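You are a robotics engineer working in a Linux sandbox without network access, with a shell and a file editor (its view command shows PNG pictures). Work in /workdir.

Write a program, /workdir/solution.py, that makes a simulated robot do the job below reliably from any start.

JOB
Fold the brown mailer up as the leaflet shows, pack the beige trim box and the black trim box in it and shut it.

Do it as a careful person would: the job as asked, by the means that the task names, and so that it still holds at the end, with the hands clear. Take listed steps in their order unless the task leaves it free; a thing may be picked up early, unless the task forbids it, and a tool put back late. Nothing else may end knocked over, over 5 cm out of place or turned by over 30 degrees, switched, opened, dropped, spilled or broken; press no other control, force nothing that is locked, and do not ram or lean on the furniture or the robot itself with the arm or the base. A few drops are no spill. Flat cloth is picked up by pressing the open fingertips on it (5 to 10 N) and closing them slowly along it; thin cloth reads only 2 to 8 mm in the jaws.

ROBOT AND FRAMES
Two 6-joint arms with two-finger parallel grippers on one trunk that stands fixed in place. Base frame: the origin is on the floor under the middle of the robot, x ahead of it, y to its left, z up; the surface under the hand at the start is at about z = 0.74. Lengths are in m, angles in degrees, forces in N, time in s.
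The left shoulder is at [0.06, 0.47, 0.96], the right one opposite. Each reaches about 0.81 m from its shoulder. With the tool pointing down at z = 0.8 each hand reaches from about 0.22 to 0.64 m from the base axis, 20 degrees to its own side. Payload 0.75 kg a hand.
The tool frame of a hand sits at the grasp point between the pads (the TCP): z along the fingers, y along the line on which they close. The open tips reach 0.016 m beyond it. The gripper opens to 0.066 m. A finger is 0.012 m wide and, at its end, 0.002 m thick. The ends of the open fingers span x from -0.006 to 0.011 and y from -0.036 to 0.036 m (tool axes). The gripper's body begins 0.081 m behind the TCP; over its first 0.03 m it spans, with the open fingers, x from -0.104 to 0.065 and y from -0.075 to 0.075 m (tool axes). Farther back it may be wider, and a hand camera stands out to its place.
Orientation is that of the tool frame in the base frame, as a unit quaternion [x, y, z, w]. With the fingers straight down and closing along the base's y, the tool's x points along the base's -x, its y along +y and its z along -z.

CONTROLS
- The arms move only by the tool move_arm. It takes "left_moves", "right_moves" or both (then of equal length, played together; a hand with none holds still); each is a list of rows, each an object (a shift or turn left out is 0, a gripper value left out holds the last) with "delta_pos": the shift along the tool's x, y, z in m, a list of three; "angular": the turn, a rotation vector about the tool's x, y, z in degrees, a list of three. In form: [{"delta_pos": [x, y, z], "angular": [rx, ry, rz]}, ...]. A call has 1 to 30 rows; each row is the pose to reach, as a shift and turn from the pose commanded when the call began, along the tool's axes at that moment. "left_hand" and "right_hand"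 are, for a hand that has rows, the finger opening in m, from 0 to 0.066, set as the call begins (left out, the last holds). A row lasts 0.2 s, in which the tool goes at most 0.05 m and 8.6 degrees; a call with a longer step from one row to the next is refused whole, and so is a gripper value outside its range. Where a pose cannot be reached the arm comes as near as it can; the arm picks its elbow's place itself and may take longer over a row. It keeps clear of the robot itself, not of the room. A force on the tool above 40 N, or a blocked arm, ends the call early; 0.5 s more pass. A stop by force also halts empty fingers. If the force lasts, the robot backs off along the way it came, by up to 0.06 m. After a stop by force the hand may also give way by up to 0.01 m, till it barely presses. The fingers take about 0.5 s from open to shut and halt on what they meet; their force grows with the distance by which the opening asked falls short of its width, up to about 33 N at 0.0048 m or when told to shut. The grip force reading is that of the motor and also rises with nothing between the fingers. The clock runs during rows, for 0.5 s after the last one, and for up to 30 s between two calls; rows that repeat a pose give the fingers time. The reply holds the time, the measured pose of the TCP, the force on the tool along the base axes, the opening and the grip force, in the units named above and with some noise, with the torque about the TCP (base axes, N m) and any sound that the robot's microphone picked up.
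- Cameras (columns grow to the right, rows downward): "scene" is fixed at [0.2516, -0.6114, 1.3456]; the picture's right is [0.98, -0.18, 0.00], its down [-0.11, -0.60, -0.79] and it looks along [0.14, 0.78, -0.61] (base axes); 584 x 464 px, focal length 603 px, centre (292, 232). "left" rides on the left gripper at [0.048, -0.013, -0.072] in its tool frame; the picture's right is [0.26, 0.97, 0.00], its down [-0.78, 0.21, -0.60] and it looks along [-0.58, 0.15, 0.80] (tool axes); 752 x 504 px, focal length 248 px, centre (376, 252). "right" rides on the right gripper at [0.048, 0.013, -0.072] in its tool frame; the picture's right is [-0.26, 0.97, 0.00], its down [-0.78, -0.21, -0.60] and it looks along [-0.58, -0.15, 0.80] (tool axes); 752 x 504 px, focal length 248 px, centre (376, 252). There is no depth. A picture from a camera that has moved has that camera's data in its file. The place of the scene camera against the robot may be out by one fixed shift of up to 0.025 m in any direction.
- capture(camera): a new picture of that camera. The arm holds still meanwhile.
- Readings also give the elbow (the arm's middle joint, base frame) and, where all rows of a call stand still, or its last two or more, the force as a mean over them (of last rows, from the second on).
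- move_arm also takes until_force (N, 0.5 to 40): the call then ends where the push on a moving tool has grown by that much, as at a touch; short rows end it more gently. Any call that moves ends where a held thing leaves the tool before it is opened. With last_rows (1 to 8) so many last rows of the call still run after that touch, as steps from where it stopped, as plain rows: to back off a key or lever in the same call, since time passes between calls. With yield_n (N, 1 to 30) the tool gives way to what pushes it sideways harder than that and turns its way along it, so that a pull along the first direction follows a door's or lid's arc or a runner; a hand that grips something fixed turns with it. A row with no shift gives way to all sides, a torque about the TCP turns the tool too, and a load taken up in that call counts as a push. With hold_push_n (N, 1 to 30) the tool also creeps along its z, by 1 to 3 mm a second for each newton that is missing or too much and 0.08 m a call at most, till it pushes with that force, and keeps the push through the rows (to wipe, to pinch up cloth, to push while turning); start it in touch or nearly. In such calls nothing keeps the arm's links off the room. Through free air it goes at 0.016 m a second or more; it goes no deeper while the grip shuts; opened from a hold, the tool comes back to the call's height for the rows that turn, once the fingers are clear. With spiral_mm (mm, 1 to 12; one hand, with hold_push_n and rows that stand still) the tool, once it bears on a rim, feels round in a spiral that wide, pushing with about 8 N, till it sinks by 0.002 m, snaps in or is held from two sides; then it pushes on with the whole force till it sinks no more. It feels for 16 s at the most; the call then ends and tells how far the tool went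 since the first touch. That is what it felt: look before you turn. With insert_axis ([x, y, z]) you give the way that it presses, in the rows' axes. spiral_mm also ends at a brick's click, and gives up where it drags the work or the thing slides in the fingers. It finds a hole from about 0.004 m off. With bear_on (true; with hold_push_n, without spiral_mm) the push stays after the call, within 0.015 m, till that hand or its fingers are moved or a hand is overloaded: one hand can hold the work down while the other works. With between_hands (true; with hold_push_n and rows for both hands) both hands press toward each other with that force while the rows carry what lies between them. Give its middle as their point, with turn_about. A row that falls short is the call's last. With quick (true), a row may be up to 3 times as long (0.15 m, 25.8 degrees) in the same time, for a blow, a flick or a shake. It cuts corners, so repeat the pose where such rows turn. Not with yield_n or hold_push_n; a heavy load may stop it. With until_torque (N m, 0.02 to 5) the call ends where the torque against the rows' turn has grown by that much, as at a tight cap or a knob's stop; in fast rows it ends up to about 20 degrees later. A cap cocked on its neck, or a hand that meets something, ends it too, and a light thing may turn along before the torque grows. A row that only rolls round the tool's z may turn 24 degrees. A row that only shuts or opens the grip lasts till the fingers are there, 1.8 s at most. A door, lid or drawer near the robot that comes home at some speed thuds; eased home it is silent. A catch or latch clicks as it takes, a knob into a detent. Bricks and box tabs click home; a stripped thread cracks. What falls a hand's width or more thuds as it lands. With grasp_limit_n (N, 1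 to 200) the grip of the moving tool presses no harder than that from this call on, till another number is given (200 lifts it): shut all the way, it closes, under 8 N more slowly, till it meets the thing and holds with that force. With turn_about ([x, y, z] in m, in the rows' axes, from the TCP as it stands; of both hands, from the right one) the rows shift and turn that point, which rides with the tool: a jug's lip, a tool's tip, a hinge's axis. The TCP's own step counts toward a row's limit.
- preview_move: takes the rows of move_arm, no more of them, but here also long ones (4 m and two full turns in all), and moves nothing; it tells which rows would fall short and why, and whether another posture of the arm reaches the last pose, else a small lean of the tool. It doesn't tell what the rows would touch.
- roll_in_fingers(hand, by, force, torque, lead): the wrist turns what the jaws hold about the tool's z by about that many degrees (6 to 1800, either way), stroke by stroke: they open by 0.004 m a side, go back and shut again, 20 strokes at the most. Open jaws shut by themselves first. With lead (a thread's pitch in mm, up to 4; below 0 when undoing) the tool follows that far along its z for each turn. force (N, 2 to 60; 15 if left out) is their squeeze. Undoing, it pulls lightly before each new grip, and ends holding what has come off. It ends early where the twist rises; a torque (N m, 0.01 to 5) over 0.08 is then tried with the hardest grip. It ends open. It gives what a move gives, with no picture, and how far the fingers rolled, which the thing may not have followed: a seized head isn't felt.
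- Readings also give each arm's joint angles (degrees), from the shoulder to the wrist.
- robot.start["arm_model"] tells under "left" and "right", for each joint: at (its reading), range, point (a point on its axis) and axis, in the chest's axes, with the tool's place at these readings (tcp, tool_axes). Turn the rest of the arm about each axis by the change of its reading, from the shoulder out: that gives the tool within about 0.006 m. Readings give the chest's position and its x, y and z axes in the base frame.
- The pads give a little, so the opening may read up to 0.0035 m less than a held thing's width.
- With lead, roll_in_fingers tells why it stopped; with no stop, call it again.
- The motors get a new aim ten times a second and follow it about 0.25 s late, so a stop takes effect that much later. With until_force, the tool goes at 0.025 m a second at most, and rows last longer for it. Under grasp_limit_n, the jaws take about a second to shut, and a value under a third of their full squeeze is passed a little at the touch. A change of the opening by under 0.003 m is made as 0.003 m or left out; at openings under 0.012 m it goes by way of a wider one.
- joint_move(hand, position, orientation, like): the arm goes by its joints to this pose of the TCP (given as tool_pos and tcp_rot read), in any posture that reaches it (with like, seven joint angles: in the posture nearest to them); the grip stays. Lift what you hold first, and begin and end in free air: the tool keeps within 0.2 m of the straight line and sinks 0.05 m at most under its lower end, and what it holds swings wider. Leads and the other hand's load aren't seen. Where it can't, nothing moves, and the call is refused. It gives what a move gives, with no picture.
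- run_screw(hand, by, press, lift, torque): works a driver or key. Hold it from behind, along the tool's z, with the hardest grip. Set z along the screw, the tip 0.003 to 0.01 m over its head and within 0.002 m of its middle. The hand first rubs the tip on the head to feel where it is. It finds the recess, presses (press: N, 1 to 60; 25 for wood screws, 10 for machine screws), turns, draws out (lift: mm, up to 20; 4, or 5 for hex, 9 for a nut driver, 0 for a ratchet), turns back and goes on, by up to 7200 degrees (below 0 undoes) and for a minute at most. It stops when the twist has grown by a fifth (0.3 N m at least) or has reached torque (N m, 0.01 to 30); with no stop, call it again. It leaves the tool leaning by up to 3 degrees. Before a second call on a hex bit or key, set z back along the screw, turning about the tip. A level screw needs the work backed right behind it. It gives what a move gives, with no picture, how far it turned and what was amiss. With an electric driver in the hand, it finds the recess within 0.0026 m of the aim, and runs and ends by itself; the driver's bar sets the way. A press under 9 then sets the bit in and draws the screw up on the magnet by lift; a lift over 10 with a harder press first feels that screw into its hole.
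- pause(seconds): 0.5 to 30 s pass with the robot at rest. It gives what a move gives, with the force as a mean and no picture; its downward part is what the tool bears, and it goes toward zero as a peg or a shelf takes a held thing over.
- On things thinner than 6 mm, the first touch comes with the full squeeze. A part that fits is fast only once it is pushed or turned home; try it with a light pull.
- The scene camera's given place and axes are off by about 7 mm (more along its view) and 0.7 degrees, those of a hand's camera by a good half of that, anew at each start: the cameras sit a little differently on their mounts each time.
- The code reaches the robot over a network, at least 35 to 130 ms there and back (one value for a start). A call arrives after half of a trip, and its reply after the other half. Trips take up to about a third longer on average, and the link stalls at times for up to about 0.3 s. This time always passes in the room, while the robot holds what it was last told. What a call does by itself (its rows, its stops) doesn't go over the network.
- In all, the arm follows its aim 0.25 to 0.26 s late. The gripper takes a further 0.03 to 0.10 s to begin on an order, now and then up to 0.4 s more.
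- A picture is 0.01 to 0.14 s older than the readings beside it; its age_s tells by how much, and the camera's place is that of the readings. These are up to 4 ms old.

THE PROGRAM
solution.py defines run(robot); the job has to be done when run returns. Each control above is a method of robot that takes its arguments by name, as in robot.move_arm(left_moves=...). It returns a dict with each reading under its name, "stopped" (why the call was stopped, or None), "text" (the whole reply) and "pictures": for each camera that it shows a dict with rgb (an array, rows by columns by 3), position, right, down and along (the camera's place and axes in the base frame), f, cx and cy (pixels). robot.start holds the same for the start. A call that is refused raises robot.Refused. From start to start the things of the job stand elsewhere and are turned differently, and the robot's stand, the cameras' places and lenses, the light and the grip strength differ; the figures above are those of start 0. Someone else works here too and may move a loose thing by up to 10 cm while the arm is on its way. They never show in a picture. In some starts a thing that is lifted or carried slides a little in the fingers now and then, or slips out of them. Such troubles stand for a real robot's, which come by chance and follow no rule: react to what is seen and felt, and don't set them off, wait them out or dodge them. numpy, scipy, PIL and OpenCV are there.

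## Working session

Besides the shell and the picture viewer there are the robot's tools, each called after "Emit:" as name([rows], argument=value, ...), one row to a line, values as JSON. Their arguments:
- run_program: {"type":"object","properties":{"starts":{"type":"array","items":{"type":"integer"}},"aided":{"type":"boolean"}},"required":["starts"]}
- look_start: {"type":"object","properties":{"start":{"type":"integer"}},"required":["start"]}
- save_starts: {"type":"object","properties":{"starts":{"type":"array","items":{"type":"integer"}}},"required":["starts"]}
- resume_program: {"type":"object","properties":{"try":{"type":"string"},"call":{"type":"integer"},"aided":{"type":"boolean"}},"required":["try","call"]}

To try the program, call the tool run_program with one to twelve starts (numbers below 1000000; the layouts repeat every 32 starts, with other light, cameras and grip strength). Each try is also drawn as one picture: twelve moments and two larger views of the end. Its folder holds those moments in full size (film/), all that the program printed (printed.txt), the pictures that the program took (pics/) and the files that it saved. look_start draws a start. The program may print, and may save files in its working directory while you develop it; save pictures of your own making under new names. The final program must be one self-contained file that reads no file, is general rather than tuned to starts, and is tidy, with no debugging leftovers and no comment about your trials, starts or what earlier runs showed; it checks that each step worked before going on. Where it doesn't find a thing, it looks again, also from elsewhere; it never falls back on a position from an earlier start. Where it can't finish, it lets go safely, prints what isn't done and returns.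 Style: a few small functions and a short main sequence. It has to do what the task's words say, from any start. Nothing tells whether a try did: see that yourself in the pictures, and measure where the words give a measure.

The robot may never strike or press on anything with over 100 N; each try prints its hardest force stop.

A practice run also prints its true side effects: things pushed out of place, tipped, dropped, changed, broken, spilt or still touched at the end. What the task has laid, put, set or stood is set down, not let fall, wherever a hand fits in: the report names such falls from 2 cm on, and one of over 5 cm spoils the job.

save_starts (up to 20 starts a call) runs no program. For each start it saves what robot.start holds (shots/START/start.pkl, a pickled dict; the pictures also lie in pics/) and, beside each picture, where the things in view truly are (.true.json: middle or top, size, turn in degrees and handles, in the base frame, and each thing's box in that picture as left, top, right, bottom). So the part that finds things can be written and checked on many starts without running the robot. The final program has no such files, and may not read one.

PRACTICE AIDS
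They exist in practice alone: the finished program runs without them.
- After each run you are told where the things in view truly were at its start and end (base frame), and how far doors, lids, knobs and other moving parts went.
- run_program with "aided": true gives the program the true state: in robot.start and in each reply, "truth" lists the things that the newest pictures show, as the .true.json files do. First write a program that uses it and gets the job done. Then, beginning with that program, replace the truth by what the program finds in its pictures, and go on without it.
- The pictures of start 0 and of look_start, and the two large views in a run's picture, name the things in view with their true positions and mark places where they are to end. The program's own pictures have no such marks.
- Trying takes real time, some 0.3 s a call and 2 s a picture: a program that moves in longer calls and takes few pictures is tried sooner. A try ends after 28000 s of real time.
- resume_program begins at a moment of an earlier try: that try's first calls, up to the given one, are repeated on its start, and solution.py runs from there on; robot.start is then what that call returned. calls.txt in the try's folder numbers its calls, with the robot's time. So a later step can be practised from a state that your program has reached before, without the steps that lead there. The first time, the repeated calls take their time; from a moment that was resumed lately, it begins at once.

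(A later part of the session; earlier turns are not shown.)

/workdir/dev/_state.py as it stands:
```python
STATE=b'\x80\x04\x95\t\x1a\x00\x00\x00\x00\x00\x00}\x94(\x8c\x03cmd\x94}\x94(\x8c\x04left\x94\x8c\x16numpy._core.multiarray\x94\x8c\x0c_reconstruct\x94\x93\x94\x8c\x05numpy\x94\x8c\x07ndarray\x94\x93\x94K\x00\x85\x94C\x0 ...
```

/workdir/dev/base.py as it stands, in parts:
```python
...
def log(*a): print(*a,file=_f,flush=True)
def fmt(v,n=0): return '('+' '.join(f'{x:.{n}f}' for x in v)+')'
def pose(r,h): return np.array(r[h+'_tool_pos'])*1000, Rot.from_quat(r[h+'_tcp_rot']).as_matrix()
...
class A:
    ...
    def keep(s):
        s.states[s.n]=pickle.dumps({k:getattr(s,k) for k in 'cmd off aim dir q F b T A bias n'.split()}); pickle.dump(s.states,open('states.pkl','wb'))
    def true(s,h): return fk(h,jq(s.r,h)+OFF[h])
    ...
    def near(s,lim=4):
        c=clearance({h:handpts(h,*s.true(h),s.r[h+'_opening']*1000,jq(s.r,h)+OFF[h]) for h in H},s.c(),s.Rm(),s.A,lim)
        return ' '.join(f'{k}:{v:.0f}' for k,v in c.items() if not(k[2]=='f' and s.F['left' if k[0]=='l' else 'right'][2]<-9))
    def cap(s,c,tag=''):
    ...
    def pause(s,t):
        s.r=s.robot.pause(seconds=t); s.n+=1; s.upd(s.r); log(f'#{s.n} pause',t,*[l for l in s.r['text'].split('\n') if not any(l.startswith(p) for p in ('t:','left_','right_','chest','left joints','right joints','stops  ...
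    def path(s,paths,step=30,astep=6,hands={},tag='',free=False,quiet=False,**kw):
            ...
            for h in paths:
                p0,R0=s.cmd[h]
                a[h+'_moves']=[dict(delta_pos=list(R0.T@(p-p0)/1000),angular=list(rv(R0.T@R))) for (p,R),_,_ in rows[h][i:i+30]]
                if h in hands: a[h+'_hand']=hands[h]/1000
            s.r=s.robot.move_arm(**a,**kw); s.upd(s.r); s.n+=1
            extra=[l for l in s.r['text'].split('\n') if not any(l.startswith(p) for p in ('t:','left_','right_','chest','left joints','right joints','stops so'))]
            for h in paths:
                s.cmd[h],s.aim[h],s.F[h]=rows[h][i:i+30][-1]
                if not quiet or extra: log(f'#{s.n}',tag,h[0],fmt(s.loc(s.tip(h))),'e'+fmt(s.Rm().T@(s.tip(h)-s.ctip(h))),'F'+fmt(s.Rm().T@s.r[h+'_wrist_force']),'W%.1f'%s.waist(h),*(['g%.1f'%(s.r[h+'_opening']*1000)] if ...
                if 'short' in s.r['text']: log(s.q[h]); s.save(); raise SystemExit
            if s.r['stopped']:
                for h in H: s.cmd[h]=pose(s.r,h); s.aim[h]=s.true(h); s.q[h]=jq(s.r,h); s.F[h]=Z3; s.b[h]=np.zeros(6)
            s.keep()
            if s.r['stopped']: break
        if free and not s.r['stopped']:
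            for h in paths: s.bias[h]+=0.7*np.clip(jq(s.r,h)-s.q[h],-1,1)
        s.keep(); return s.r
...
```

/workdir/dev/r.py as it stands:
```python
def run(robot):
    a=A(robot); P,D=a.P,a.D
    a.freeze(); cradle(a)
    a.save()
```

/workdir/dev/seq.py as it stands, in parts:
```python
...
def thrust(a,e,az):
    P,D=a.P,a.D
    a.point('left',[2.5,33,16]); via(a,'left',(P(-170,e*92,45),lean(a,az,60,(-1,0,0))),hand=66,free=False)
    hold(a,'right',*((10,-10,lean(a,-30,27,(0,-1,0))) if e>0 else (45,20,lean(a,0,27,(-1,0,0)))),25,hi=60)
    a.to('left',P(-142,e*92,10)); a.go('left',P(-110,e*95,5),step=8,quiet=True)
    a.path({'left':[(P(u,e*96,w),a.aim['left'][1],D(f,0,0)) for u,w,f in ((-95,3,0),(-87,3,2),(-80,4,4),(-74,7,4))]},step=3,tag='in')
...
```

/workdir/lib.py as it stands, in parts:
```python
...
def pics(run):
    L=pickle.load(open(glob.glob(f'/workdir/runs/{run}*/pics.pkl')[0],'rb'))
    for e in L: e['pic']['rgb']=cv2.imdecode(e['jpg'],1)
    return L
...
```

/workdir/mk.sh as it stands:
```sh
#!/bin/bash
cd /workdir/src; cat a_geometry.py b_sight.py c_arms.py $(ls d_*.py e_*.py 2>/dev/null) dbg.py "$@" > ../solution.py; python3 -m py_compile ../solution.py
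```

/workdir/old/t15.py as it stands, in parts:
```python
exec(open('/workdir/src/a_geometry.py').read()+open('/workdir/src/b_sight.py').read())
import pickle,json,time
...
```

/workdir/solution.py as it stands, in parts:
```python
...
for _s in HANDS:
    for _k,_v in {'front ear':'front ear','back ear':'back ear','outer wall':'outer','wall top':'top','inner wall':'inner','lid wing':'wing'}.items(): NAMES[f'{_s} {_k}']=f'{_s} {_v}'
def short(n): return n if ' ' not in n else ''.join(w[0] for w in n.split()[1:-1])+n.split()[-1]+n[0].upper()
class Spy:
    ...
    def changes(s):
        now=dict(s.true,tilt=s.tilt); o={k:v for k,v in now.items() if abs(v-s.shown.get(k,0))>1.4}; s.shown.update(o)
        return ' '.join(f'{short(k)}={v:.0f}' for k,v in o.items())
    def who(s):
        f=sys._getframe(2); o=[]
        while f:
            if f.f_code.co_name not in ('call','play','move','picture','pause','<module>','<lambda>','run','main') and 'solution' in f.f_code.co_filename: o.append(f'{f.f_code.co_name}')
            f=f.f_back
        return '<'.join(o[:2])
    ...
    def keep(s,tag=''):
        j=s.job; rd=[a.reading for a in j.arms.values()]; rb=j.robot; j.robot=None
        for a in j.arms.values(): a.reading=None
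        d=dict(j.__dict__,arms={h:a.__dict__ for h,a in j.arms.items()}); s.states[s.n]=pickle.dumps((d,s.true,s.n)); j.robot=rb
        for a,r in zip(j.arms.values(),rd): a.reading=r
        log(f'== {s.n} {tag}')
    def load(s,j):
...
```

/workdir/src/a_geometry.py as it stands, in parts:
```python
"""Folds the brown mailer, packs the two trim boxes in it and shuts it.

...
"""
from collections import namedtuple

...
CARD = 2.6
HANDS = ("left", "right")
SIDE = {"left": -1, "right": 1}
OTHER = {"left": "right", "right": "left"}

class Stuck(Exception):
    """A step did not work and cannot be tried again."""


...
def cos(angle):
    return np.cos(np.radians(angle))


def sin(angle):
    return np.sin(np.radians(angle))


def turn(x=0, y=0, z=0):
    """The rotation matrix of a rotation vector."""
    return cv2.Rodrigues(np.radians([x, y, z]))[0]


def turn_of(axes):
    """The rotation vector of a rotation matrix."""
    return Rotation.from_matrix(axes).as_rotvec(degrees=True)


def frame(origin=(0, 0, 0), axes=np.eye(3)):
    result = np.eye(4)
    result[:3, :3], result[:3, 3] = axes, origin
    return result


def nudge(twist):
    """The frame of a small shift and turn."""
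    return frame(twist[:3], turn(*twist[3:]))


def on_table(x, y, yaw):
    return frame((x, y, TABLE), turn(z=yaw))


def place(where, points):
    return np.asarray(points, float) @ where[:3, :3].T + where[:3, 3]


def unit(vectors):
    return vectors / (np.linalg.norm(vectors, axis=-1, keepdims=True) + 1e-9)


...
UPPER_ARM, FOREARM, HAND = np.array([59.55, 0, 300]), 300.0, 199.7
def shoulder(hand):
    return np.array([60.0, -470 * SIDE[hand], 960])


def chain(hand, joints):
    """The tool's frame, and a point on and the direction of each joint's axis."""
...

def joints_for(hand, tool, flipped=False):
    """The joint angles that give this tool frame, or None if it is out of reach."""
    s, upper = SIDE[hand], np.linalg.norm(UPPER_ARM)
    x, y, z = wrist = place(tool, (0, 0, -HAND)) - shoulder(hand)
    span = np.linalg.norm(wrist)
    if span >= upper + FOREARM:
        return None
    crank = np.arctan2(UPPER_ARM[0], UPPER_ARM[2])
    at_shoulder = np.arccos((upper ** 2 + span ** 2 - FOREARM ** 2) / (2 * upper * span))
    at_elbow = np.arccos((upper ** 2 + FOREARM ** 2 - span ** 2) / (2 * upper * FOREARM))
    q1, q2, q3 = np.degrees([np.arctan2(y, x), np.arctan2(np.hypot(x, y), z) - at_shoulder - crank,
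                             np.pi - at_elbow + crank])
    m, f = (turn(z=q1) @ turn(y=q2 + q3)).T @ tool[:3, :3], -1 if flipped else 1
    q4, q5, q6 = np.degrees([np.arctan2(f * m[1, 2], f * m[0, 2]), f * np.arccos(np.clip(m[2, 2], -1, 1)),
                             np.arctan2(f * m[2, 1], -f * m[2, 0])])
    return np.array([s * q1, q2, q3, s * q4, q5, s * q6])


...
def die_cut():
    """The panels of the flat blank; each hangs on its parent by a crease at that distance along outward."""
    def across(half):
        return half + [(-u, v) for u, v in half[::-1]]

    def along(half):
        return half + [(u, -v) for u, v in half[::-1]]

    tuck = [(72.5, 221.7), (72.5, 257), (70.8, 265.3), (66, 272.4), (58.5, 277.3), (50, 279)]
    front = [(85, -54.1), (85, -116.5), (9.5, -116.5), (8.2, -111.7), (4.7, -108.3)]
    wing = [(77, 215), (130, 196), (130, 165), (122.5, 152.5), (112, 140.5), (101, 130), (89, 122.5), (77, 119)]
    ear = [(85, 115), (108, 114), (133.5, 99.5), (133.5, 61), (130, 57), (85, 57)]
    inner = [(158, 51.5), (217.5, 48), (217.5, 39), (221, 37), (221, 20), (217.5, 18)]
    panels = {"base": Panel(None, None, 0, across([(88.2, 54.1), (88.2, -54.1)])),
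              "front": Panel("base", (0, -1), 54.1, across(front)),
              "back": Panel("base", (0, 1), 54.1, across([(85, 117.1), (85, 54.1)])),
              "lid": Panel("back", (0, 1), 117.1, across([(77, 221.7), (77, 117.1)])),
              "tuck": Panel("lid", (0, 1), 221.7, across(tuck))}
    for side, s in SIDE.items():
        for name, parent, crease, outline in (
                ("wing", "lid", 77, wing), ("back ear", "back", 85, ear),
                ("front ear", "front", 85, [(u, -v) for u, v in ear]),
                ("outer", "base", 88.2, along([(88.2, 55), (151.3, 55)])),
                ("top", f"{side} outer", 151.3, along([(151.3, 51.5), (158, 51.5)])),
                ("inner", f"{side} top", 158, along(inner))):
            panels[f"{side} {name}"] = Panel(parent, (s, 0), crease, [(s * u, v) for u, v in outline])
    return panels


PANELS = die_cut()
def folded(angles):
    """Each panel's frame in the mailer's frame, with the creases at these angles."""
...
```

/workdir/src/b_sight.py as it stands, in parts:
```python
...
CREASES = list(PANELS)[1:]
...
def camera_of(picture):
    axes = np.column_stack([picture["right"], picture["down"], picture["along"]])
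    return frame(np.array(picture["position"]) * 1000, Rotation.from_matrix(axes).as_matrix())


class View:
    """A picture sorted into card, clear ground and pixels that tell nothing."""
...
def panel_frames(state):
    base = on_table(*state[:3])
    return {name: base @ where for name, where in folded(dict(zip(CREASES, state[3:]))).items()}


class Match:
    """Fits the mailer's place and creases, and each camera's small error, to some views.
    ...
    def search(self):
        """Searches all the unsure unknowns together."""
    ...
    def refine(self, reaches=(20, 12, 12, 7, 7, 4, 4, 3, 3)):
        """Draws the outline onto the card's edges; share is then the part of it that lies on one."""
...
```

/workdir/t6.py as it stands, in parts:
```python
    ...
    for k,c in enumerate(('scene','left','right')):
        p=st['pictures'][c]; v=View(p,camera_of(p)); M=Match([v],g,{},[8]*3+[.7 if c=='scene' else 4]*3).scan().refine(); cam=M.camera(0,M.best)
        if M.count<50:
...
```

```bash
cd /workdir; for r in 059 060 061 062 063 064 065 066 067 068 069 070; do d=$(ls -d runs/${r}*); echo "$r $(grep -m1 -o '^#[0-9]*' $d/out.txt)..$(grep -o '^#[0-9]*' $d/out.txt | tail -1) $(grep -c click $d/out.txt) $(awk '/^def run/{f=1;next} f' $d/solution.py | tr -s ' \n' ' ' | sed 's/a=A(robot);//; s/P,D=a.P,a.D//' | cut -c1-420)"; done
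```

```text
059 #187..#215 0   ; h='left'; o='right'; s=-1; v=-5 flap(a,-1); a.go(h,P(-170,-8,110),tag='away') stand(a) a.point(h,TIP); via(a,h,(P(-170,v,90),jaws(a,s,52)),(P(-150,v,42),jaws(a,s,55)),free=False) a.path({h:[fat(a,s,v,*k) for k in ((45,56,55),(60,56,55),(68,56,55,0,1))]},step=8,tag='raise') rolls(a,s,((118,50,58,0,30,0,0),(120,48,62,0,56,0,0),(91,48,62,0,56,0,1),(90,36,64,0,56,1,1),(90,28,66,0,56,2,1),(90,36,68,0,42,3,2),(89,42,68
060 #296..#305 0   ; h='left'; o='right'; s=-1; v=-5 rolls(a,s,((89,39,70,0,30,28,7),(89,45,57,2,22,24,3),(89,50,43,5,15,22,2),(89,51,28,12,15,20,1),(89,47,14,20,15,18,0),(89,38,5,25,15,16,0),(89,28,0,25,12,14,0))) a.point(h,TIP); a.go(h,P(s*85,v,22),hand=0,grasp_limit_n=10,F=[0,0,-14],tag='pinch',step=2); a.pause(1); a.cap(h) a.save() 
061 #306..#324 1   ; h='left'; o='right'; s=-1; v=-5 for i in range(2): a.go(h,P(s*83,v,24),hand=15,tag='open'); a.go(h,P(s*83,v,52),tag='rise') a.go(h,P(s*85,v,52),hand=0,grasp_limit_n=(12,17)[i],F=[0,0,-10],tag='pinch'); a.pause(1) for w in (46,38,30,22): a.go(h,P(s*85,v,w),F=[0,0,-(18,24)[i]],tag='wipe',step=2) a.go(h,P(s*83,v,24),hand=22,tag='open'); a.pause(1); a.cap(h) a.save() 
062 #325..#348 0   ; h='right'; o='left'; s=1; v=-5 a.point(o,TIP); a.go(o,P(-85,v,110),tag='up') a.go(h,a.tip(h)+[0,0,3],hand=66,quiet=True); a.go(h,P(70,0,90),tag='up'); via(a,h,(P(135,-15,120),orient(a,0,45,90)),(P(190,-20,130),lean(a,0,8,(-1,0,0))),free=False) inside(a,o); flap_up(a,s); flap_in(a,s); a.cap(h); a.cap('scene') a.save() 
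063 #325..#337 0   ; h='right'; o='left'; s=1; v=-5 a.point(o,TIP); a.go(o,P(-85,v,45),hand=0,grasp_limit_n=12,tag='hold'); a.go(o,P(-85,v,45),F=[0,0,-14],tag='hold') a.go(h,a.tip(h)+[0,0,3],hand=66,quiet=True); a.go(h,P(70,0,90),tag='up'); via(a,h,(P(135,-15,120),orient(a,0,45,90)),(P(190,-20,130),lean(a,0,8,(-1,0,0))),free=False) flap_lift(a,s); flap_in(a,s); a.cap(h); a.cap('scene') a.save() 
064 #325..#368 0   ; h='right'; o='left'; s=1; v=-5 a.point(o,TIP); a.go(o,P(-85,v,45),hand=0,grasp_limit_n=12,tag='hold'); a.go(o,P(-85,v,45),F=[0,0,-14],tag='hold') a.go(h,a.tip(h)+[0,0,3],hand=66,quiet=True); a.go(h,P(70,0,90),tag='up'); via(a,h,(P(135,-15,120),orient(a,0,45,90)),(P(190,-20,130),lean(a,0,8,(-1,0,0))),free=False) flap_lift(a,s); flap_in(a,s); a.cap(h); a.cap('scene') a.save() 
065 #352..#374 0   ; h='right'; o='left'; s=1; v=-5 rolls(a,s,((89,41,70,0,30,8,3),(89,43,57,2,26,5,3),(89,42,43,5,22,3,2)),v) a.go(o,P(-85,v,48),hand=20,tag='rel'); a.go(o,P(-85,v,100),tag='rel'); park(a,o) rolls(a,s,((89,38,28,12,24,2,1),(89,32,14,20,28,1,0),(89,22,3,25,34,0,0)),v) a.point(h,TIP); a.go(h,P(83,v,22),jaws(a,s,0,25),hand=0,grasp_limit_n=15,tag='pinch'); a.pause(1) a.go(h,P(85,v,22),hand=0,grasp_limit_n=33,tag='pinch')
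066 #352..#380 1   ; h='right'; o='left'; s=1; v=-5 a.go(o,P(-85,v,48),hand=20,tag='rel'); a.go(o,P(-85,v,62),jaws(a,-1,20,15),tag='rel'); a.go(o,P(-85,v,58),hand=0,grasp_limit_n=10,F=[0,0,-12],tag='hold') rolls(a,s,((89,41,70,0,30,8,3),(89,43,57,2,26,5,3),(89,42,43,5,22,3,2),(89,38,28,12,24,2,1),(89,32,14,20,28,1,0),(89,17,-2,25,38,0,0)),v) a.point(h,TIP); a.go(h,P(80,v,17),jaws(a,s,-3,25),hand=0,grasp_limit_n=20,tag='pinch'); a.pau
067 #381..#413 0    a.go('left',a.ctip('left'),F=[0,0,-20],tag='more') via(a,'right',(P(170,-20,140),lean(a,0,15,(-1,0,0))),free=False) wing(a,1); clamp(a,1); unhold(a,'left',-1); via(a,'left',(P(-170,-20,140),lean(a,180,15,(-1,0,0))),free=False); wing(a,-1,16) a.cap('left'); a.cap('scene') a.save() 
068 #383..#432 0    unhold(a,'left',-1); via(a,'left',(P(-170,-20,140),lean(a,180,15,(-1,0,0))),free=False) via(a,'right',(P(150,-40,140),lean(a,0,15,(-1,0,0))),free=False); inside(a,'right') wing(a,-1,16); a.cap('scene') a.go('right',a.tip('right')+[0,0,3],quiet=True); a.go('right',P(50,-20,110),quiet=True); via(a,'right',(P(170,-40,150),orient(a,-40,23,180)),(P(190,-20,140),lean(a,0,10,(-1,0,0))),free=False) inside2(a,'left',-25); 
069 #418..#428 0   ; s=1;h='right'; n='wingR'; R=orient(a,90-90*s,55,0) def at(ps,r=38,d=3,l=60): return on(a,{n:ps,'lid':0},n,s*(77+r),117.1+l,-d),R for k in range(0,76,12): a.path({h:[at(k)]},step=8,tag=f'sweep {k}') if k in (24,72): a.cap(h) a.cap('scene'); a.cap('left') a.save() 
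070 #421..#476 0    wing(a,1,10,False); outside(a,'left'); slide(a,390,25) for b,u in ((dict(centre=[.355,-.294],yaw=-82),-25),(dict(centre=[.471,-.305],yaw=148),25)): pack(a,b,u); log([(b['centre'],b['yaw']) for b in a.boxes]) a.cap('right'); a.cap('scene') a.save() 
```

```bash
cd /workdir; python3 - <<'EOF'
s=open('src/a_geometry.py').read()
s=s.replace('''class Stuck(Exception):
    """A step did not work and cannot be tried again."""
''','''class Missed(Exception):
    """A try at a step went wrong; it may be tried again."""


class Stuck(Exception):
    """The job cannot be finished."""
''')
open('src/a_geometry.py','w').write(s)
EOF
cat > src/c_arms.py <<'EOF'


# ---------------------------------------------------------------- moving

STIFFNESS = np.array([80, 230, 235, 50, 70, 28.0])  # of the joints, in N m / rad
FRICTION = np.array([0.27, 0.1, 0.45, 0.17, 0.18, 0.33])  # by how much each joint trails its aim
LOAD_FRICTION = np.array([0, 0.085, 0, 0, 0, 0])  # and how that grows with each N m that it bears
DOWN = np.array([[0, -1, 0], [-1, 0, 0], [0, 0, -1.0]])
NO_PUSH = (0, 0, 0)
OPEN = 66

# A fingertip's place, the tool's axes, the push to exert, and how far along the tool's y that fingertip lies.
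Goal = namedtuple("Goal", "point axes push y", defaults=(NO_PUSH, 0))


def tilted(lean=0, pitch=0, roll=0, swing=0):
    """Tool axes in the mailer's frame: the wrist leans to +u and pitches to -v; unrolled, the jaws shut along u."""
    return turn(z=swing) @ turn(x=pitch) @ turn(y=lean) @ DOWN @ turn(z=roll)


def fingertip(y=0):
    return np.array([2.5, y, 16])


def tool_at(goal):
    return frame(goal.point - goal.axes @ fingertip(goal.y), goal.axes)


def moved(where, goal):
    return Goal(place(where, goal.point), where[:3, :3] @ goal.axes, where[:3, :3] @ goal.push, goal.y)


def shifted(goal, u=0, v=0, w=0, push=NO_PUSH):
    return Goal(np.add(goal.point, (u, v, w)), goal.axes, push, goal.y)


def weight_moments(hand, joints):
    """The moment of the arm's own weight about each joint, in N m."""
    tool, points, axes = chain(hand, joints)
    masses = ((0.9, points[2], 2), (0.5, points[3], 3), (0.7, place(tool, (-15, 0, -105)), 6))
    return sum(0.00981 * kg * np.cross(at - points, axes)[:, 2] * (np.arange(6) < count) for kg, at, count in masses)


class Arm:
    """One arm: what is known of its errors, and where it was last sent."""

    def __init__(self, hand, start):
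        self.hand, self.reading = hand, start
        self.zero = np.zeros(6)  # true joint angles less those read
        self.mount = np.linalg.inv(self.read_tool()) @ camera_of(start["pictures"][hand])
        self.servo = np.tile([0, -0.4, 1], (6, 1))  # for each joint: offset, share of the weight, scale of the friction
        self.doubt = np.tile(np.diag([0.25, 0.15, 0.25]) ** 2, (6, 1, 1))
        self.heading = np.zeros(6)
        self.restart()

    def restart(self):
        self.sent, self.joints = self.read_tool(), self.read_joints()
        self.give, self.push = np.zeros(6), np.zeros(3)

    def read_tool(self):
        axes = Rotation.from_quat(self.reading[f"{self.hand}_tcp_rot"]).as_matrix()
        return frame(np.array(self.reading[f"{self.hand}_tool_pos"]) * 1000, axes)

    def read_joints(self):
        return np.delete(self.reading[f"{self.hand}_joint angles"], 2)

    def opening(self):
        return self.reading[f"{self.hand}_opening"] * 1000

    def tool(self):
        return chain(self.hand, self.read_joints() + self.zero)[0]

    def aim(self):
        return chain(self.hand, self.joints + self.zero)[0]

    def solve(self, tool):
        joints = joints_for(self.hand, tool)
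        if joints is None:
            raise Missed(f"the {self.hand} hand cannot reach")
        return joints - self.zero

    def between(self, goal, share):
        """The goal that lies this share of the way from the present aim to another."""
        aim = self.aim()
        axes = aim[:3, :3] @ turn(*turn_of(aim[:3, :3].T @ goal.axes) * share)
        point = place(aim, fingertip(goal.y))
        return Goal(point + (goal.point - point) * share, axes, self.push + (goal.push - self.push) * share, goal.y)

    def rows_needed(self, goal, step):
        aim = self.aim()
        distance = np.linalg.norm(goal.point - place(aim, fingertip(goal.y)))
        angle = np.linalg.norm(turn_of(aim[:3, :3].T @ goal.axes))
        return max(distance / step, angle / 6, np.linalg.norm(goal.push - self.push) / 3.5)

    def lag_terms(self):
        load = weight_moments(self.hand, self.joints)
        friction = self.heading * (FRICTION + LOAD_FRICTION * abs(load))
        return np.column_stack([np.ones(6), np.degrees(load / STIFFNESS), friction])

    def learn(self):
        """Learns from where the joints came to rest in free air (a Kalman filter for each)."""
        terms = self.lag_terms()
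        self.doubt[:, 0, 0] += 0.1 ** 2
        spread = np.einsum("jab,jb->ja", self.doubt, terms)
        gain = spread / (np.sum(spread * terms, axis=1, keepdims=True) + 0.15 ** 2)
        self.servo = self.servo + gain * np.clip(self.joints - self.read_joints(), -1.2, 1.2)[:, None]
        self.doubt = self.doubt - gain[:, :, None] * spread[:, None]
        self.joints = self.read_joints()

    def command(self, goal):
        """Advances the aim to a goal, and gives the pose to send for it, allowing for softness and friction."""
        joints = self.solve(tool_at(goal))
        _, points, axes = chain(self.hand, joints + self.zero)
        give = np.degrees(np.cross(axes, goal.point - points) @ goal.push / 1000 / STIFFNESS)
        self.heading = np.clip(self.heading + (joints + give - self.joints - self.give) / 0.12, -1, 1)
        self.joints, self.give, self.push = joints, give, goal.push
        return chain(self.hand, joints + give + np.sum(self.servo * self.lag_terms(), axis=1))[0]


class Robot:
    """Both arms. Goals are given in the frame `where`, which is the mailer's once that is found."""

    def __init__(self, robot):
        self.robot, self.where, self.clicks = robot, on_table(0, 0, -90), 0
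        self.arms = {hand: Arm(hand, robot.start) for hand in HANDS}

    def call(self, control, **arguments):
        reply = getattr(self.robot, control)(**arguments)
        self.clicks += reply["text"].count("click")
        for arm in self.arms.values():
            arm.reading = reply
        return reply

    def anchor(self):
        """Makes the commanded poses, from which all rows are counted, the measured ones."""
        for hand, arm in self.arms.items():
            arm.restart()
            with suppress(self.robot.Refused):
                self.call("joint_move", hand=hand, position=list(arm.sent[:3, 3] / 1000),
                          orientation=list(Rotation.from_matrix(arm.sent[:3, :3]).as_quat()),
                          like=list(arm.reading[f"{hand}_joint angles"]))

    def pause(self, seconds=1):
        self.call("pause", seconds=seconds)

    def picture(self, hand):
        arm = self.arms[hand]
        return View(self.robot.capture(camera=hand)["pictures"][hand], arm.tool() @ arm.mount)

    def tip(self, hand, y=0):
        """Where a fingertip truly is."""
        return place(np.linalg.inv(self.where) @ self.arms[hand].tool(), fingertip(y))

    def aim(self, hand, y=0):
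        """The goal that a hand was last sent to, without its push."""
        aim = np.linalg.inv(self.where) @ self.arms[hand].aim()
        return Goal(place(aim, fingertip(y)), aim[:3, :3], NO_PUSH, y)

    def within_reach(self, hand, goal):
        """The goal, with the wrist leant towards the shoulder as far as is needed to reach it."""
        home = place(np.linalg.inv(self.where), shoulder(hand))
        axis = unit(np.cross((0, 0, 1), home - goal.point))
        for angle in range(0, 46, 2):
            leant = goal._replace(axes=turn(*axis * angle) @ goal.axes)
            if np.linalg.norm(place(tool_at(leant), (0, 0, -HAND)) - home) < 580:
                break
        return leant

    def send(self, poses, opening=None, grip=200):
        arguments = {} if opening is None else {"grasp_limit_n": grip}
        for hand, part in poses.items():
            steps = np.linalg.inv(self.arms[hand].sent) @ part
            arguments[f"{hand}_moves"] = [{"delta_pos": list(step[:3, 3] / 1000), "angular": list(turn_of(step[:3, :3]))}
                                          for step in steps]
            if opening is not None:
                arguments[f"{hand}_hand"] = min(opening, OPEN) / 1000
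        reply = self.call("move_arm", **arguments)
        if reply["stopped"]:
            self.anchor()
            raise Missed(reply["stopped"])
        for hand, part in poses.items():
            self.arms[hand].sent = part[-1]

    def play(self, paths, step=30, **jaws):
        """Leads one or both hands in straight lines through their goals."""
        poses = {hand: [] for hand in paths}
        for goals in zip(*paths.values()):
            legs = [(self.arms[hand], moved(self.where, goal)) for hand, goal in zip(paths, goals)]
            count = int(max(arm.rows_needed(goal, step) for arm, goal in legs) + 0.999) or 1
            for arm, goal in legs:
                poses[arm.hand] += [arm.command(g) for g in [arm.between(goal, (i + 1) / count) for i in range(count)]]
        for first in range(0, max(map(len, poses.values())), 30):
            self.send({hand: poses[hand][first:first + 30] for hand in paths}, **jaws)

    def move(self, hand, *goals, **options):
        self.play({hand: goals}, **options)

    def jaws(self, hand, opening, grip=200):
        self.send({hand: [self.arms[hand].sent]}, opening, grip)

    def reach(self, hand, goal, **options):
        """Goes straight to a goal in free air, and corrects until the fingertip is there."""
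        for _ in range(3):
            self.move(hand, goal, goal, **options)
            self.arms[hand].learn()
            if np.linalg.norm(self.tip(hand, goal.y) - goal.point) < 1.8:
                break

    def travel(self, hand, *goals, **options):
        """Goes through free air, turning each joint evenly from goal to goal."""
        arm, way, back = self.arms[hand], [], np.linalg.inv(self.where)
        joints = arm.joints
        for goal in goals:
            target = arm.solve(tool_at(moved(self.where, goal)))
            for share in np.linspace(0, 1, int(abs(target - joints).max() / 4) + 2)[1:]:
                tool = back @ chain(hand, joints + (target - joints) * share + arm.zero)[0]
                way.append(Goal(place(tool, fingertip()), tool[:3, :3]))
            joints = target
        self.move(hand, *way, way[-1], step=35, **options)
        arm.learn()

    def press(self, hand, goal, force, above=60):
        """Comes down on a place with the shut fingers and stays pressing on it."""
        goal = self.within_reach(hand, goal)
        self.travel(hand, shifted(goal, w=above), opening=0)
        self.reach(hand, shifted(goal, w=10))
        self.move(hand, shifted(goal, w=-1), step=3)
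        self.move(hand, shifted(goal, push=(0, 0, -force)))

    def lift(self, hand, height=100):
        """Takes the push off and rises straight to a height."""
        here = self.aim(hand)._replace(point=self.tip(hand))
        self.move(hand, shifted(here, w=2), shifted(here, w=max(height - here.point[2], 5)))
EOF
sed -i 's/^from collections import namedtuple/from collections import namedtuple\nfrom contextlib import suppress/' src/a_geometry.py
python3 - <<'EOF'
import re
s=open('/workdir/src/a_geometry.py').read()
s=s.replace("def joints_for(hand, tool, flipped=False):","def joints_for(hand, tool):")
s=s.replace("""    m, f = (turn(z=q1) @ turn(y=q2 + q3)).T @ tool[:3, :3], -1 if flipped else 1
    q4, q5, q6 = np.degrees([np.arctan2(f * m[1, 2], f * m[0, 2]), f * np.arccos(np.clip(m[2, 2], -1, 1)),
                             np.arctan2(f * m[2, 1], -f * m[2, 0])])
""","""    m = (turn(z=q1) @ turn(y=q2 + q3)).T @ tool[:3, :3]
    q4, q5, q6 = np.degrees([np.arctan2(m[1, 2], m[0, 2]), np.arccos(min(m[2, 2], 1)), np.arctan2(m[2, 1], -m[2, 0])])
""")
open('/workdir/src/a_geometry.py','w').write(s)
EOF
cat > src/d_job.py <<'EOF'


# ---------------------------------------------------------------- keeping track

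FLAT = dict.fromkeys(CREASES, 0.0)
CAMERA_SLACK = [1.5] * 3 + [0.3] * 3
# From where each hand looks at the flat blank to learn its errors: lean, pitch, roll, distance and the v aimed at.
SURVEY = ((0, 0, 0, 190, 40), (0, 25, 0, 170, 20), (25, -12, 30, 170, 60), (50, 15, 0, 180, 0), (50, 15, -90, 180, 30),
          (20, 0, -90, 170, 40), (10, 15, -135, 170, 20), (35, 10, 45, 160, -20), (40, 5, -45, 140, 30),
          (0, 0, -45, 130, 30), (15, 22, -90, 140, 20))
Sighting = namedtuple("Sighting", "hand joints camera whitener")


class Job(Robot):
    """The robot together with what it knows of the mailer and the table."""

    def __init__(self, robot):
        super().__init__(robot)
        self.mailer = dict(FLAT, x=340.0, y=100.0, yaw=-90.0)

    def believe(self, state):
        self.mailer = state
        self.where = on_table(state["x"], state["y"], state["yaw"])

    def square(self, goal):
        """A goal given as if the mailer lay square before the robot."""
        square = on_table(np.clip(self.mailer["x"], 330, 375), self.mailer["y"], -90)
        return moved(np.linalg.inv(self.where) @ square, goal)

    def park(self, hand, *by_way_of):
        """Takes a hand to where it is out of the way and sees the whole mailer."""
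        s = SIDE[hand]
        self.travel(hand, *by_way_of, self.square(Goal((s * 210, -70, 230), tilted(s * 15, 30, 0, s * 40))))

    def views(self):
        for hand in HANDS:
            self.jaws(hand, OPEN)
        return [self.picture(hand) for hand in HANDS]

    def look(self, **spread):
        """Finds the mailer anew from both parked hands."""
        spread = dict(x=15, y=15, yaw=5, **dict.fromkeys(CREASES, 3))
        views = self.views()
        guess = dict(self.mailer, **self.robot.true)
        match = Match(views, guess, spread, CAMERA_SLACK).refine()
        self.believe(dict(guess, **{k: match.state()[k] for k in ("x", "y", "yaw")}))
        self.robot.looked(match)

    def on(self, panel, u, v, w=0, **angles):
        """Where a point of the flat blank lies now, or with some creases at other angles."""
        return place(folded({**self.mailer, **angles})[panel], (u, v, w))


def come_forward(job):
    """Brings both hands from wherever they start to before the robot."""
    job.anchor()
    for hand in HANDS:
        here = job.aim(hand)
        if here.point[0] > 250 and hand == "right":
            job.move(hand, *[Goal((u, 215, 260), here.axes) for u in (here.point[0], 200)])
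    for hand in HANDS:
        job.park(hand)


def find_blank(job):
    views = job.views()
    match = Match(views, job.mailer, dict(x=60, y=100, yaw=25), [1.5] * 6).search()
    job.believe(match.state())


def sight_blank(job, hand):
    """Where a hand's camera is against the flat blank, if the blank shows well."""
    job.pause(0.5)
    match = Match([job.picture(hand)], job.mailer, {}, [20] * 3 + [4] * 3)
    for start in (match.scan, match.search):
        start().refine((30, 20, 12, 12, 7, 7, 4, 4, 3, 3, 2, 2))
        if match.share > 0.8 and match.count > 70:
            doubt = np.linalg.inv(match.weight)[-6:, -6:] + np.diag([0.3] * 3 + [0.06] * 3) ** 2
            return [Sighting(hand, job.arms[hand].read_joints(), np.linalg.inv(job.where) @ match.camera(0, match.best),
                             np.linalg.inv(np.linalg.cholesky(doubt)))]
    return []


def fit_errors(job, sightings):
    """Fits the blank's place and each arm's joint and camera errors; True if they explain the sightings."""
    usual = np.tile([3] * 6 + [4] * 3 + [0.3] * 3, 2)

    def misfit(values):
        errors, back = dict(zip(HANDS, values[3:].reshape(2, 12))), np.linalg.inv(on_table(*values[:3]))
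        parts = []
        for hand, joints, camera, whitener in sightings:
            tool = chain(hand, joints + errors[hand][:6])[0]
            gap = np.linalg.inv(camera) @ back @ tool @ job.arms[hand].mount @ nudge(errors[hand][6:])
            parts.append(whitener @ np.concatenate([gap[:3, 3], turn_of(gap[:3, :3])]))
        return np.concatenate(parts + [values[3:] / usual])

    start = np.concatenate([[job.mailer[name] for name in STATE[:3]], np.zeros(24)])
    fit = least_squares(misfit, start, loss="soft_l1", f_scale=2)
    job.robot.fitted(fit, sightings)
    if np.percentile(abs(fit.fun), 90) > 4:
        return False
    for arm, errors in zip(job.arms.values(), fit.x[3:].reshape(2, 12)):
        arm.zero, arm.mount = errors[:6], arm.mount @ nudge(errors[6:])
    job.believe(dict(job.mailer, **dict(zip(STATE, fit.x[:3]))))
    return True


def calibrate(job):
    """Learns where the fingertips and cameras truly are, from pictures of the flat blank."""
    for _ in range(3):
        find_blank(job)
        for hand in HANDS:
            job.park(hand)
        sightings = []
        for hand, s in SIDE.items():
            for lean, pitch, roll, distance, v in SURVEY:
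                axes = tilted(s * lean, pitch, s * roll)
                job.travel(hand, job.within_reach(hand, job.square(Goal((0, v, 0) - distance * axes[:, 2], axes))))
                sightings += sight_blank(job, hand)
            job.park(hand)
            sightings += sight_blank(job, hand)
        if all(sum(one.hand == hand for one in sightings) >= 7 for hand in HANDS) and fit_errors(job, sightings):
            return
    raise Stuck("the flat mailer was not found")
EOF
cat > src/e_steps.py <<'EOF'


# ---------------------------------------------------------------- laying the blank square

def drag(job, target):
    """Slides the flat blank towards a place (x, y, yaw) under a fingertip of each hand."""
    start, paths = np.array([job.mailer[name] for name in STATE[:3]]), {}
    for hand, s in SIDE.items():
        spot = min(((s * 150, 25, CARD), (s * 110, 85, CARD), (s * 105, 180, CARD)),
                   key=lambda spot: abs(place(job.where, spot)[0] - 350))
        axes = job.square(Goal(spot, tilted(s * 15))).axes
        job.press(hand, Goal(spot, axes), 5)
        points = [place(np.linalg.inv(job.where) @ on_table(*start + (target - start) * share), spot)
                  for share in np.linspace(0, 1.1, 5)]
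        paths[hand] = [job.within_reach(hand, Goal(b, axes, unit(b - a) * 2.5 + (0, 0, -5)))
                       for a, b in zip(points, points[1:])]
    job.play(paths, step=20)
    job.mailer.update(zip(STATE, target))
    for hand in HANDS:
        job.lift(hand, 60)
        job.park(hand)


# ---------------------------------------------------------------- front and back walls

def prick_up(job, hand, edge, v, press, grip, angle):
    """Catches a flat panel's edge with one fingertip and tips it up about the other, so that a finger fits under."""
    s = SIDE[hand]
    level = Goal((s * (edge - 45), v, 0), tilted(s * 2.3), NO_PUSH, s * 17)
    job.travel(hand, shifted(level, w=60), opening=OPEN)
    job.reach(hand, shifted(level, w=10))
    job.move(hand, level, step=3)
    job.move(hand, shifted(level, w=2, push=(0, 0, -press)))
    job.jaws(hand, 0, grip)
    opening = job.arms[hand].opening()
    pivot = job.aim(hand, s * opening / 2)
    tipped = pivot._replace(axes=tilted(s * (2.3 - angle)), push=(0, 0, -press))
    job.move(hand, tipped)
    job.pause()
    job.move(hand, shifted(tipped, w=2), opening=opening + 4)
    job.move(hand, shifted(pivot, w=45))


def slip_under(job, e, swing, holder):
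    """Holds the base down and slips a left finger under the ear and on under the back (e = 1) or front wall."""
    axes = tilted(-60, 0, 0, swing)
    job.travel("left", Goal((-170, e * 92, 45), axes, NO_PUSH, 33), opening=OPEN)
    job.press("right", holder, 25)
    job.reach("left", Goal((-142, e * 92, 10), axes, NO_PUSH, 33))
    job.move("left", Goal((-110, e * 95, 5), axes, NO_PUSH, 33), step=8)
    job.move("left", *[Goal((u, e * 96, w), axes, (push, 0, 0), 33)
                       for u, w, push in ((-95, 3, 0), (-87, 3, 2), (-80, 4, 4), (-74, 7, 4))], step=3)


def outside_wall(e, angle, u, r, gap=0):
    """A point r up the back (e = 1) or front wall, gap off its outer face, and the way that folds the wall."""
    inwards = np.array([0, -e * sin(angle), cos(angle)])
    return np.array([u, e * (54.1 + r * cos(angle)), 1.3 + r * sin(angle)]) - inwards * (1.3 + gap), inwards


def lift_back(job):
    def at(angle, u=-75, r=40, force=0):
        point, inwards = outside_wall(1, angle, u, r)
        push = inwards * force + (2 * (force and angle < 50), 0, 0)
        return Goal(point, tilted(-60, 0, angle, -12 * sin(angle) ** 3), push, 33)

    slip_under(job, 1, 0, Goal((10, -10, CARD), tilted(27, 0, -63, -30)))
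    job.move("left", *[at(angle, force=3) for angle in (20, 30, 45, 60, 75, 90, 98)], step=4)
    job.pause()
    job.move("left", *[at(angle, -78, 38) for angle in (80, 60, 48)], at(45, -165, 42))
    job.lift("right")
    job.park("right")
    job.park("left", Goal((-200, 40, 120), tilted(-45)))


def fold_front(job):
    def at(angle, u, lean, swing=0, force=0):
        point, inwards = outside_wall(-1, angle, u, 44, 6 * sin(angle))
        return Goal(point, tilted(-lean, 0, 0, swing), inwards * force + (2 * (force and angle < 50), 0, 0), 33)

    slip_under(job, -1, -8, Goal((45, 20, CARD), tilted(27)))
    sweep = ((20, -74, 60, -8), (30, -73, 60, -6), (45, -72, 58, -2), (60, -72, 55), (75, -72, 52), (88, -72, 50))
    job.move("left", *[at(*key, force=3) for key in sweep], step=4)
    job.move("left", at(60, -72, 50), at(30, -68, 50), at(30, -20, 50))
    job.move("left", *[at(angle, -20, 50, force=4) for angle in (60, 90, 105, 120, 135, 148, 156)], step=6)
    job.pause(2)
    job.move("left", *[at(angle, -20, 50) for angle in (130, 110, 90, 65)], Goal((-60, -85, 90), tilted(-45), NO_PUSH, 33))
    job.lift("right")
    job.park("right")
    job.park("left")


def fold_back(job):
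    """Pushes the lid over from behind, then slides down it and folds the back wall well past upright."""
    def at(angle, u, r, gap, lean, pitch=0, force=0):
        point, inwards = outside_wall(1, angle, u, r, gap)
        return Goal(point, tilted(-lean, pitch), inwards * force)

    job.press("right", Goal((146, 0, CARD), tilted(30, 0, 90)), 22)
    rest = job.mailer["back"]
    job.travel("left", Goal((-190, 0, 130), tilted(-50)), at(rest, -165, 190, 45, 70), opening=0)
    over = [at(65, -45, 190, 15, 68), at(90, -45, 190, 9, 60), at(115, -35, 180, 4, 48), at(130, -25, 150, 2, 38)]
    down = [at(132, -20, 100, 1, 32, -8, 1), at(135, -20, 50, 1, 28, -15, 3), at(146, -20, 45, 1, 28, -10, 4),
            at(156, -20, 45, 1, 28, -5, 4)]
    job.move("left", at(rest, -45, 190, 45, 70), *over, step=15)
    job.move("left", *down, step=8)
    job.pause(2)
    job.move("left", at(135, -20, 50, 1, 28, -15), at(128, -20, 100, 1, 32, -8), *over[:0:-1],
             at(72, -45, 190, 20, 65), at(72, -170, 190, 20, 65), step=20)
    job.park("left", Goal((-200, 0, 170), tilted(-50)))
    job.lift("right")
    job.park("right")


# ---------------------------------------------------------------- ears

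def fold_ear(job, hand, wall, top=160):
    s, e, ear = SIDE[hand], 1 if wall == "back" else -1, f"{hand} {wall} ear"

    def at(angle, gap, r=36, height=22, force=0):
        axes = tilted(s * 50, 0, 0, -s * 8 * (angle > 120)) if e > 0 else tilted(s * 50, 0, -s * 30)
        panel = folded({**job.mailer, ear: angle})[ear]
        return Goal(place(panel, (s * (85 + r), e * (54.1 + height), -gap)), axes, panel[:3, 2] * force)

    start = min(job.mailer[ear], 60) - 15
    job.travel(hand, Goal((s * 180, e * 60, 90), at(0, 0).axes), at(start, 15, 70, 40), opening=0)
    job.move(hand, at(start, 15, height=30), *[at(angle, 4.5, force=2) for angle in np.linspace(start + 15, top, 11)], step=8)
    job.pause()
    job.move(hand, *[at(angle, 5) for angle in (130, 110, 90, 60)], Goal((s * 165, e * 30, 75), at(0, 0).axes))


def hold_base(job, hand):
    s = SIDE[hand]
    job.press(hand, Goal((s * 28, 0, CARD), tilted(s * 23, 0, s * 90, -s * 40)), 20, above=110)


def fold_ears(job, hand):
    hold_base(job, OTHER[hand])
    for wall in ("back", "front"):
        fold_ear(job, hand, wall)
    job.park(hand)
    job.lift(OTHER[hand], 115)
    job.park(OTHER[hand])
EOF
cat > src/dbg.py <<'EOF'


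# ---- development harness
import pickle, sys, time
from scipy.ndimage import distance_transform_edt
np.set_printoptions(suppress=True,precision=2,linewidth=200)
_f=open('out.txt','w')
def log(*a): print(*a,file=_f,flush=True)
def fmt(v,n=0): return '('+' '.join(f'{x:.{n}f}'.replace('-0','0') if abs(x)<.5*10**-n else f'{x:.{n}f}' for x in v)+')'
NAMES={'front wall':'front','back wall':'back','lid':'lid','tuck flap':'tuck'}
for _s in HANDS:
    for _k,_v in {'front ear':'front ear','back ear':'back ear','outer wall':'outer','wall top':'top','inner wall':'inner','lid wing':'wing'}.items(): NAMES[f'{_s} {_k}']=f'{_s} {_v}'
def short(n): return n if ' ' not in n else ''.join(w[0] for w in n.split()[1:-1])+n.split()[-1]+n[0].upper()
def _prism(secs,step=6):
    out=[]
    for (z0,*a),(z1,*b) in zip(secs,secs[1:]):
        for t in np.linspace(0,1,int(abs(z1-z0)/step)+2):
            x0,x1,y0,y1=np.array(a)*(1-t)+np.array(b)*t; X,Y=np.meshgrid(np.linspace(x0,x1,int(abs(x1-x0)/step)+2),np.linspace(y0,y1,int(abs(y1-y0)/step)+2)); m=np.ones(X.shape,bool)
            if 0<t<1: m[1:-1,1:-1]=0
            out.append(np.c_[X[m],Y[m],X[m]*0+z0+(z1-z0)*t])
    return np.vstack(out)
_FING=_prism([(16,-3.5,8.5,0,2),(-40,-21,25,5,24),(-60,-26,28,6,27),(-81,-18,20,6,26)])
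_PARTS={'rail':_prism([(-81,-28,28,-76,76),(-105,-28,28,-76,76)]),'body':_prism([(-105,-38,22,-25,25),(-165,-38,25,-32,32),(-225,-25,25,-35,35)],9),'d405':_prism([(-98,-104,-80,-25,25),(-122,-112,-40,-25,25),(-142,-85,-40,-25,25)])}
_CAM=_prism([(-72,50,62,-10,10),(-84,25,67,-12,12),(-95,25,58,-12,12)])
_SDF={}
for _n,_p in PANELS.items():
    _m=np.zeros((700,700),'u1'); cv2.fillPoly(_m,[np.round(np.array(_p.outline)+350).astype('i4')],1); _SDF[_n]=distance_transform_edt(1-_m).astype('f4')
def handpts(h,tool,g):
    d=dict(_PARTS,cam=_CAM+[0,13*SIDE[h],0],fing=np.vstack([(_FING+[0,g/2,0])*[1,k,1] for k in (1,-1)])); return {k:place(tool,v) for k,v in d.items()}
def gap(pts,F):
    best=(99,'')
    for n,w in F.items():
        q=(pts-w[:3,3])@w[:3,:3]; q=q[abs(q[:,2]-1.3)<15]
        if len(q):
            i=np.clip(np.round(q[:,:2]+350).astype(int),0,699); best=min(best,(np.hypot(_SDF[n][i[:,1],i[:,0]],np.maximum(abs(q[:,2]-1.3)-1.3,0)).min(),n))
    return best
def near(h,tools,g,state,fingers,other=None,edge=None):
    F=panel_frames([state.get(k,0) for k in STATE]); o={}
    for tool in tools:
        d=handpts(h,tool,g); a=np.vstack(list(d.values()))
        for k,v in d.items():
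            if k=='fing' and not fingers: continue
            t,n=min(gap(v,F),(v[:,2].min()-740,'table')); o[f'{k}/{short(n)}']=min(t,o.get(f'{k}/{short(n)}',99))
        o['trunk']=min(o.get('trunk',99),np.linalg.norm(np.maximum(a[:,[0,2]]-[170,840],0),axis=1).min()-8)
        if edge: o['rack']=min(o.get('rack',99),np.hypot(np.maximum(385-a[:,0],0),np.maximum(a[:,1]-edge+18,0)).min()-8)
        if other is not None: o['hand']=min(o.get('hand',99),other.query(a[::4],distance_upper_bound=40)[0].min()-10)
    return ' '.join(f'{k}:{v:.0f}' for k,v in o.items() if v<(7 if fingers else 3))
class Spy:
    def __init__(s,robot):
        s._r=robot; s.start=robot.start; s.Refused=robot.Refused; s.n=0; s.job=None; s.true={}; s.shown={}; s.boxes=[]; s.tilt=0; s.pics=[]; s.states={}; s.seen=set(); s.rows={h:[] for h in HANDS}; s.gauge=np.zeros(3); s.bad=0
        s.upd(robot.start)
    def upd(s,r):
        if 'truth' in r: s.seen=set()
        for t in r.get('truth',[]):
            if t['name']=='brown mailer': s.true.update(x=t['centre'][0]*1000,y=t['centre'][1]*1000,yaw=t['yaw']); s.tilt=t['tilt']; s.seen|={'x','y','yaw'}
            if t['name']=='trim box': s.boxes=[b for b in r['truth'] if b['name']=='trim box']
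            if 'now' in t and t['name'][13:] in NAMES: s.true[NAMES[t['name'][13:]]]=t['now']; s.seen.add(NAMES[t['name'][13:]])
    def changes(s):
        now=dict(s.true,tilt=s.tilt); o={k:v for k,v in now.items() if abs(v-s.shown.get(k,0))>1.4}; s.shown.update(o)
        return ' '.join(f'{short(k)}={v:.0f}' for k,v in o.items())
    def who(s):
        f=sys._getframe(2); o=[]
        while f:
            if f.f_code.co_name not in ('call','send','play','move','picture','pause','<module>','<lambda>','run','main') and f.f_code.co_filename==sys._getframe().f_code.co_filename: o.append(f.f_code.co_name)
            f=f.f_back
        return '<'.join(o[:2])
    def extra(s,r): return [l for l in r['text'].split('\n') if l and not any(l.startswith(p) for p in ('t:','left_','right_','chest','left joints','right joints','stops so'))]
    def state(s):
        if not s.true: return s.job.mailer
        return {**s.job.mailer,**s.true,**{k:s.true[k]+d for k,d in zip(STATE,s.gauge)}}
    def move_arm(s,**k):
        from scipy.spatial import cKDTree
        r=s._r.move_arm(**k); s.n+=1; s.upd(r); b=s.job; who=s.who()
        for a in b.arms.values(): a.reading=r
        for h in HANDS:
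            if h+'_moves' not in k: continue
            a=b.arms[h]; y=getattr(a,'y',0); tip=b.tip(h,y); g=a.opening(); n=len(k[h+'_moves']); rows,s.rows[h]=s.rows[h][:n],s.rows[h][n:]
            e=tip-place(np.linalg.inv(b.where)@(rows[-1][0] if rows else a.aim()),fingertip(y)); free=who.startswith('travel'); o=b.arms[OTHER[h]]
            c=near(h,[t for t,_ in rows[::2]]+[a.tool()] if free else [a.tool()],g,s.state(),free,cKDTree(np.vstack(list(handpts(o.hand,o.tool(),o.opening()).values()))[::3]),getattr(b,'edge',None))
            Q=np.array([q for _,q in rows]+[a.joints]); lim=Q[:,4].min()<10 or Q[:,4].max()>122 or abs(Q[:,[3,5]]).max()>170 or Q[:,1].min()<-100
            ch=s.changes(); ex=s.extra(r); dull=not(c or lim or ch or ex) and who.split('<')[0] in ('travel','reach','lift','jaws','press') and (np.linalg.norm(e)<6 or 'press' in who)
            log(f'{"." if dull else "#"}{s.n}',who,h[0],fmt(tip),'e'+fmt(e),*([] if free else ['F'+fmt(b.where[:3,:3].T@r[h+'_wrist_force'])]),*(['g%.1f'%g] if 1<g<65.5 else []),*(['q'+fmt(Q[:,3:].min(0))+fmt(Q[:,3:].max(0))] if lim else []),*ex,ch,*(['|',c] if c else []))
        return r
    def pause(s,**k):
        r=s._r.pause(**k); s.n+=1; s.upd(r); o=s.extra(r)+[s.changes()]
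        if any(o): log(f'#{s.n} pause',*o)
        return r
    def joint_move(s,**k):
        r=s._r.joint_move(**k); s.n+=1; s.upd(r); s.rows={h:[] for h in HANDS}; return r
    def capture(s,camera):
        r=s._r.capture(camera=camera); s.n+=1; s.upd(r); p=r['pictures'][camera]; a=s.job.arms.get(camera)
        s.pics.append(dict(n=s.n,who=s.who(),h=camera,jpg=cv2.imencode('.png',p['rgb'])[1],pic={k:v for k,v in p.items() if k!='rgb'},true=dict(s.true),seen=set(s.seen),tilt=s.tilt,boxes=s.boxes,belief=dict(s.job.mailer),gauge=s.gauge,
            **(dict(q=a.read_joints(),camera=a.tool()@a.mount,mount=a.mount,opening=a.opening()) if a else {})))
        return r
    def looked(s,m):
        st=m.state(); t=s.state(); log(f'#{s.n} look share {m.share:.2f} n {m.count}',fmt([st[k] for k in STATE[:3]]),'err',fmt([st[k]-t[k] for k in STATE[:3]],1),*[f'{short(k)}:{st[k]:.0f}/{t[k]:.0f}' for k in CREASES if abs(st[k]-t[k])>4],s.changes())
    def fitted(s,fit,S):
        if s.true: s.gauge=fit.x[:3]-[s.true[k] for k in STATE[:3]]
        log('calibration',[sum(x.hand==h for x in S) for h in HANDS],'p90 %.1f'%np.percentile(abs(fit.fun),90),'gauge',fmt(s.gauge,1),fmt(fit.x[3:12],1),fmt(fit.x[15:24],1))
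    def keep(s,tag=''):
        j=s.job; d={k:v for k,v in j.__dict__.items() if k!='robot'}; d['arms']={h:dict(a.__dict__,reading=None) for h,a in j.arms.items()}
        s.states[s.n]=pickle.dumps((d,s.true,s.n,s.gauge)); log(f'== {s.n} {tag}',' '.join(f'{short(k)}={v:.0f}' for k,v in s.true.items() if abs(v)>2.5))
    def load(s,j):
        s.job=j
        if 'SAVED' in globals():
            d,t,s.n,s.gauge=pickle.loads(SAVED); s.true={**t,**s.true}; s.shown=dict(s.true); arms=d.pop('arms'); j.__dict__.update(d)
            for h in HANDS: j.arms[h].__dict__.update(arms[h]); j.arms[h].reading=s.start
    def save(s):
        pickle.dump(s.states,open('states.pkl','wb')); pickle.dump(s.pics,open('pics.pkl','wb'))
_command=Arm.command
def _cmd(self,goal):
    self.y=goal.y; r=_command(self,goal); SPY.rows[self.hand].append((self.aim(),self.joints)); return r
Arm.command=_cmd
def run(robot):
    global SPY
    SPY=Spy(robot); job=Job(SPY); SPY.load(job)
    try: main(job)
    except Missed as e: log('MISSED',e)
    finally: SPY.keep('end'); SPY.save()
def do(job,f,*a,look=True):
    f(job,*a)
    if look: job.look()
    SPY.keep(f.__name__+str(a or ''))
EOF
cat > src/x1.py <<'EOF'
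def main(job):
    come_forward(job); calibrate(job); do(job,lambda j:0)
    target=np.array([350,70,-90.])
    for _ in range(4):
        if np.all(abs(np.array([job.mailer[k] for k in STATE[:3]])-target)<(10,12,4)): break
        do(job,drag,target)
    prick_up(job,'right',217.5,0,22,13,36); job.park('right')
    prick_up(job,'left',217.5,0,22,13,40); prick_up(job,'left',133.5,-80,16,8,38); prick_up(job,'left',133.5,82,16,8,38); job.park('left'); do(job,lambda j:0)
    do(job,lift_back); do(job,fold_front); do(job,fold_back); do(job,fold_ears,'right'); do(job,fold_ears,'left')
EOF
cat > rs.sh <<'EOF'
#!/bin/bash
# rs.sh RUN CALL script
cd /workdir; python3 -c "
import pickle,glob
print('SAVED='+repr(pickle.load(open(glob.glob('runs/$1*/states.pkl')[0],'rb'))[$2]))" > src/_state.py
./mk.sh _state.py $3
EOF
cat > o.sh <<'EOF'
#!/bin/bash
# o.sh RUN [from call] [to call]
for d in /workdir/runs/$1*; do echo "--- $d"; awk -v a=${2:-0} -v b=${3:-99999} '/^[#.][0-9]/{n=substr($1,2)+0} n>=a&&n<=b&&!/^\./' $d/out.txt | cut -c1-190; tail -4 $d/printed.txt; done
EOF
./mk.sh x1.py
```

```text
(no output)
```

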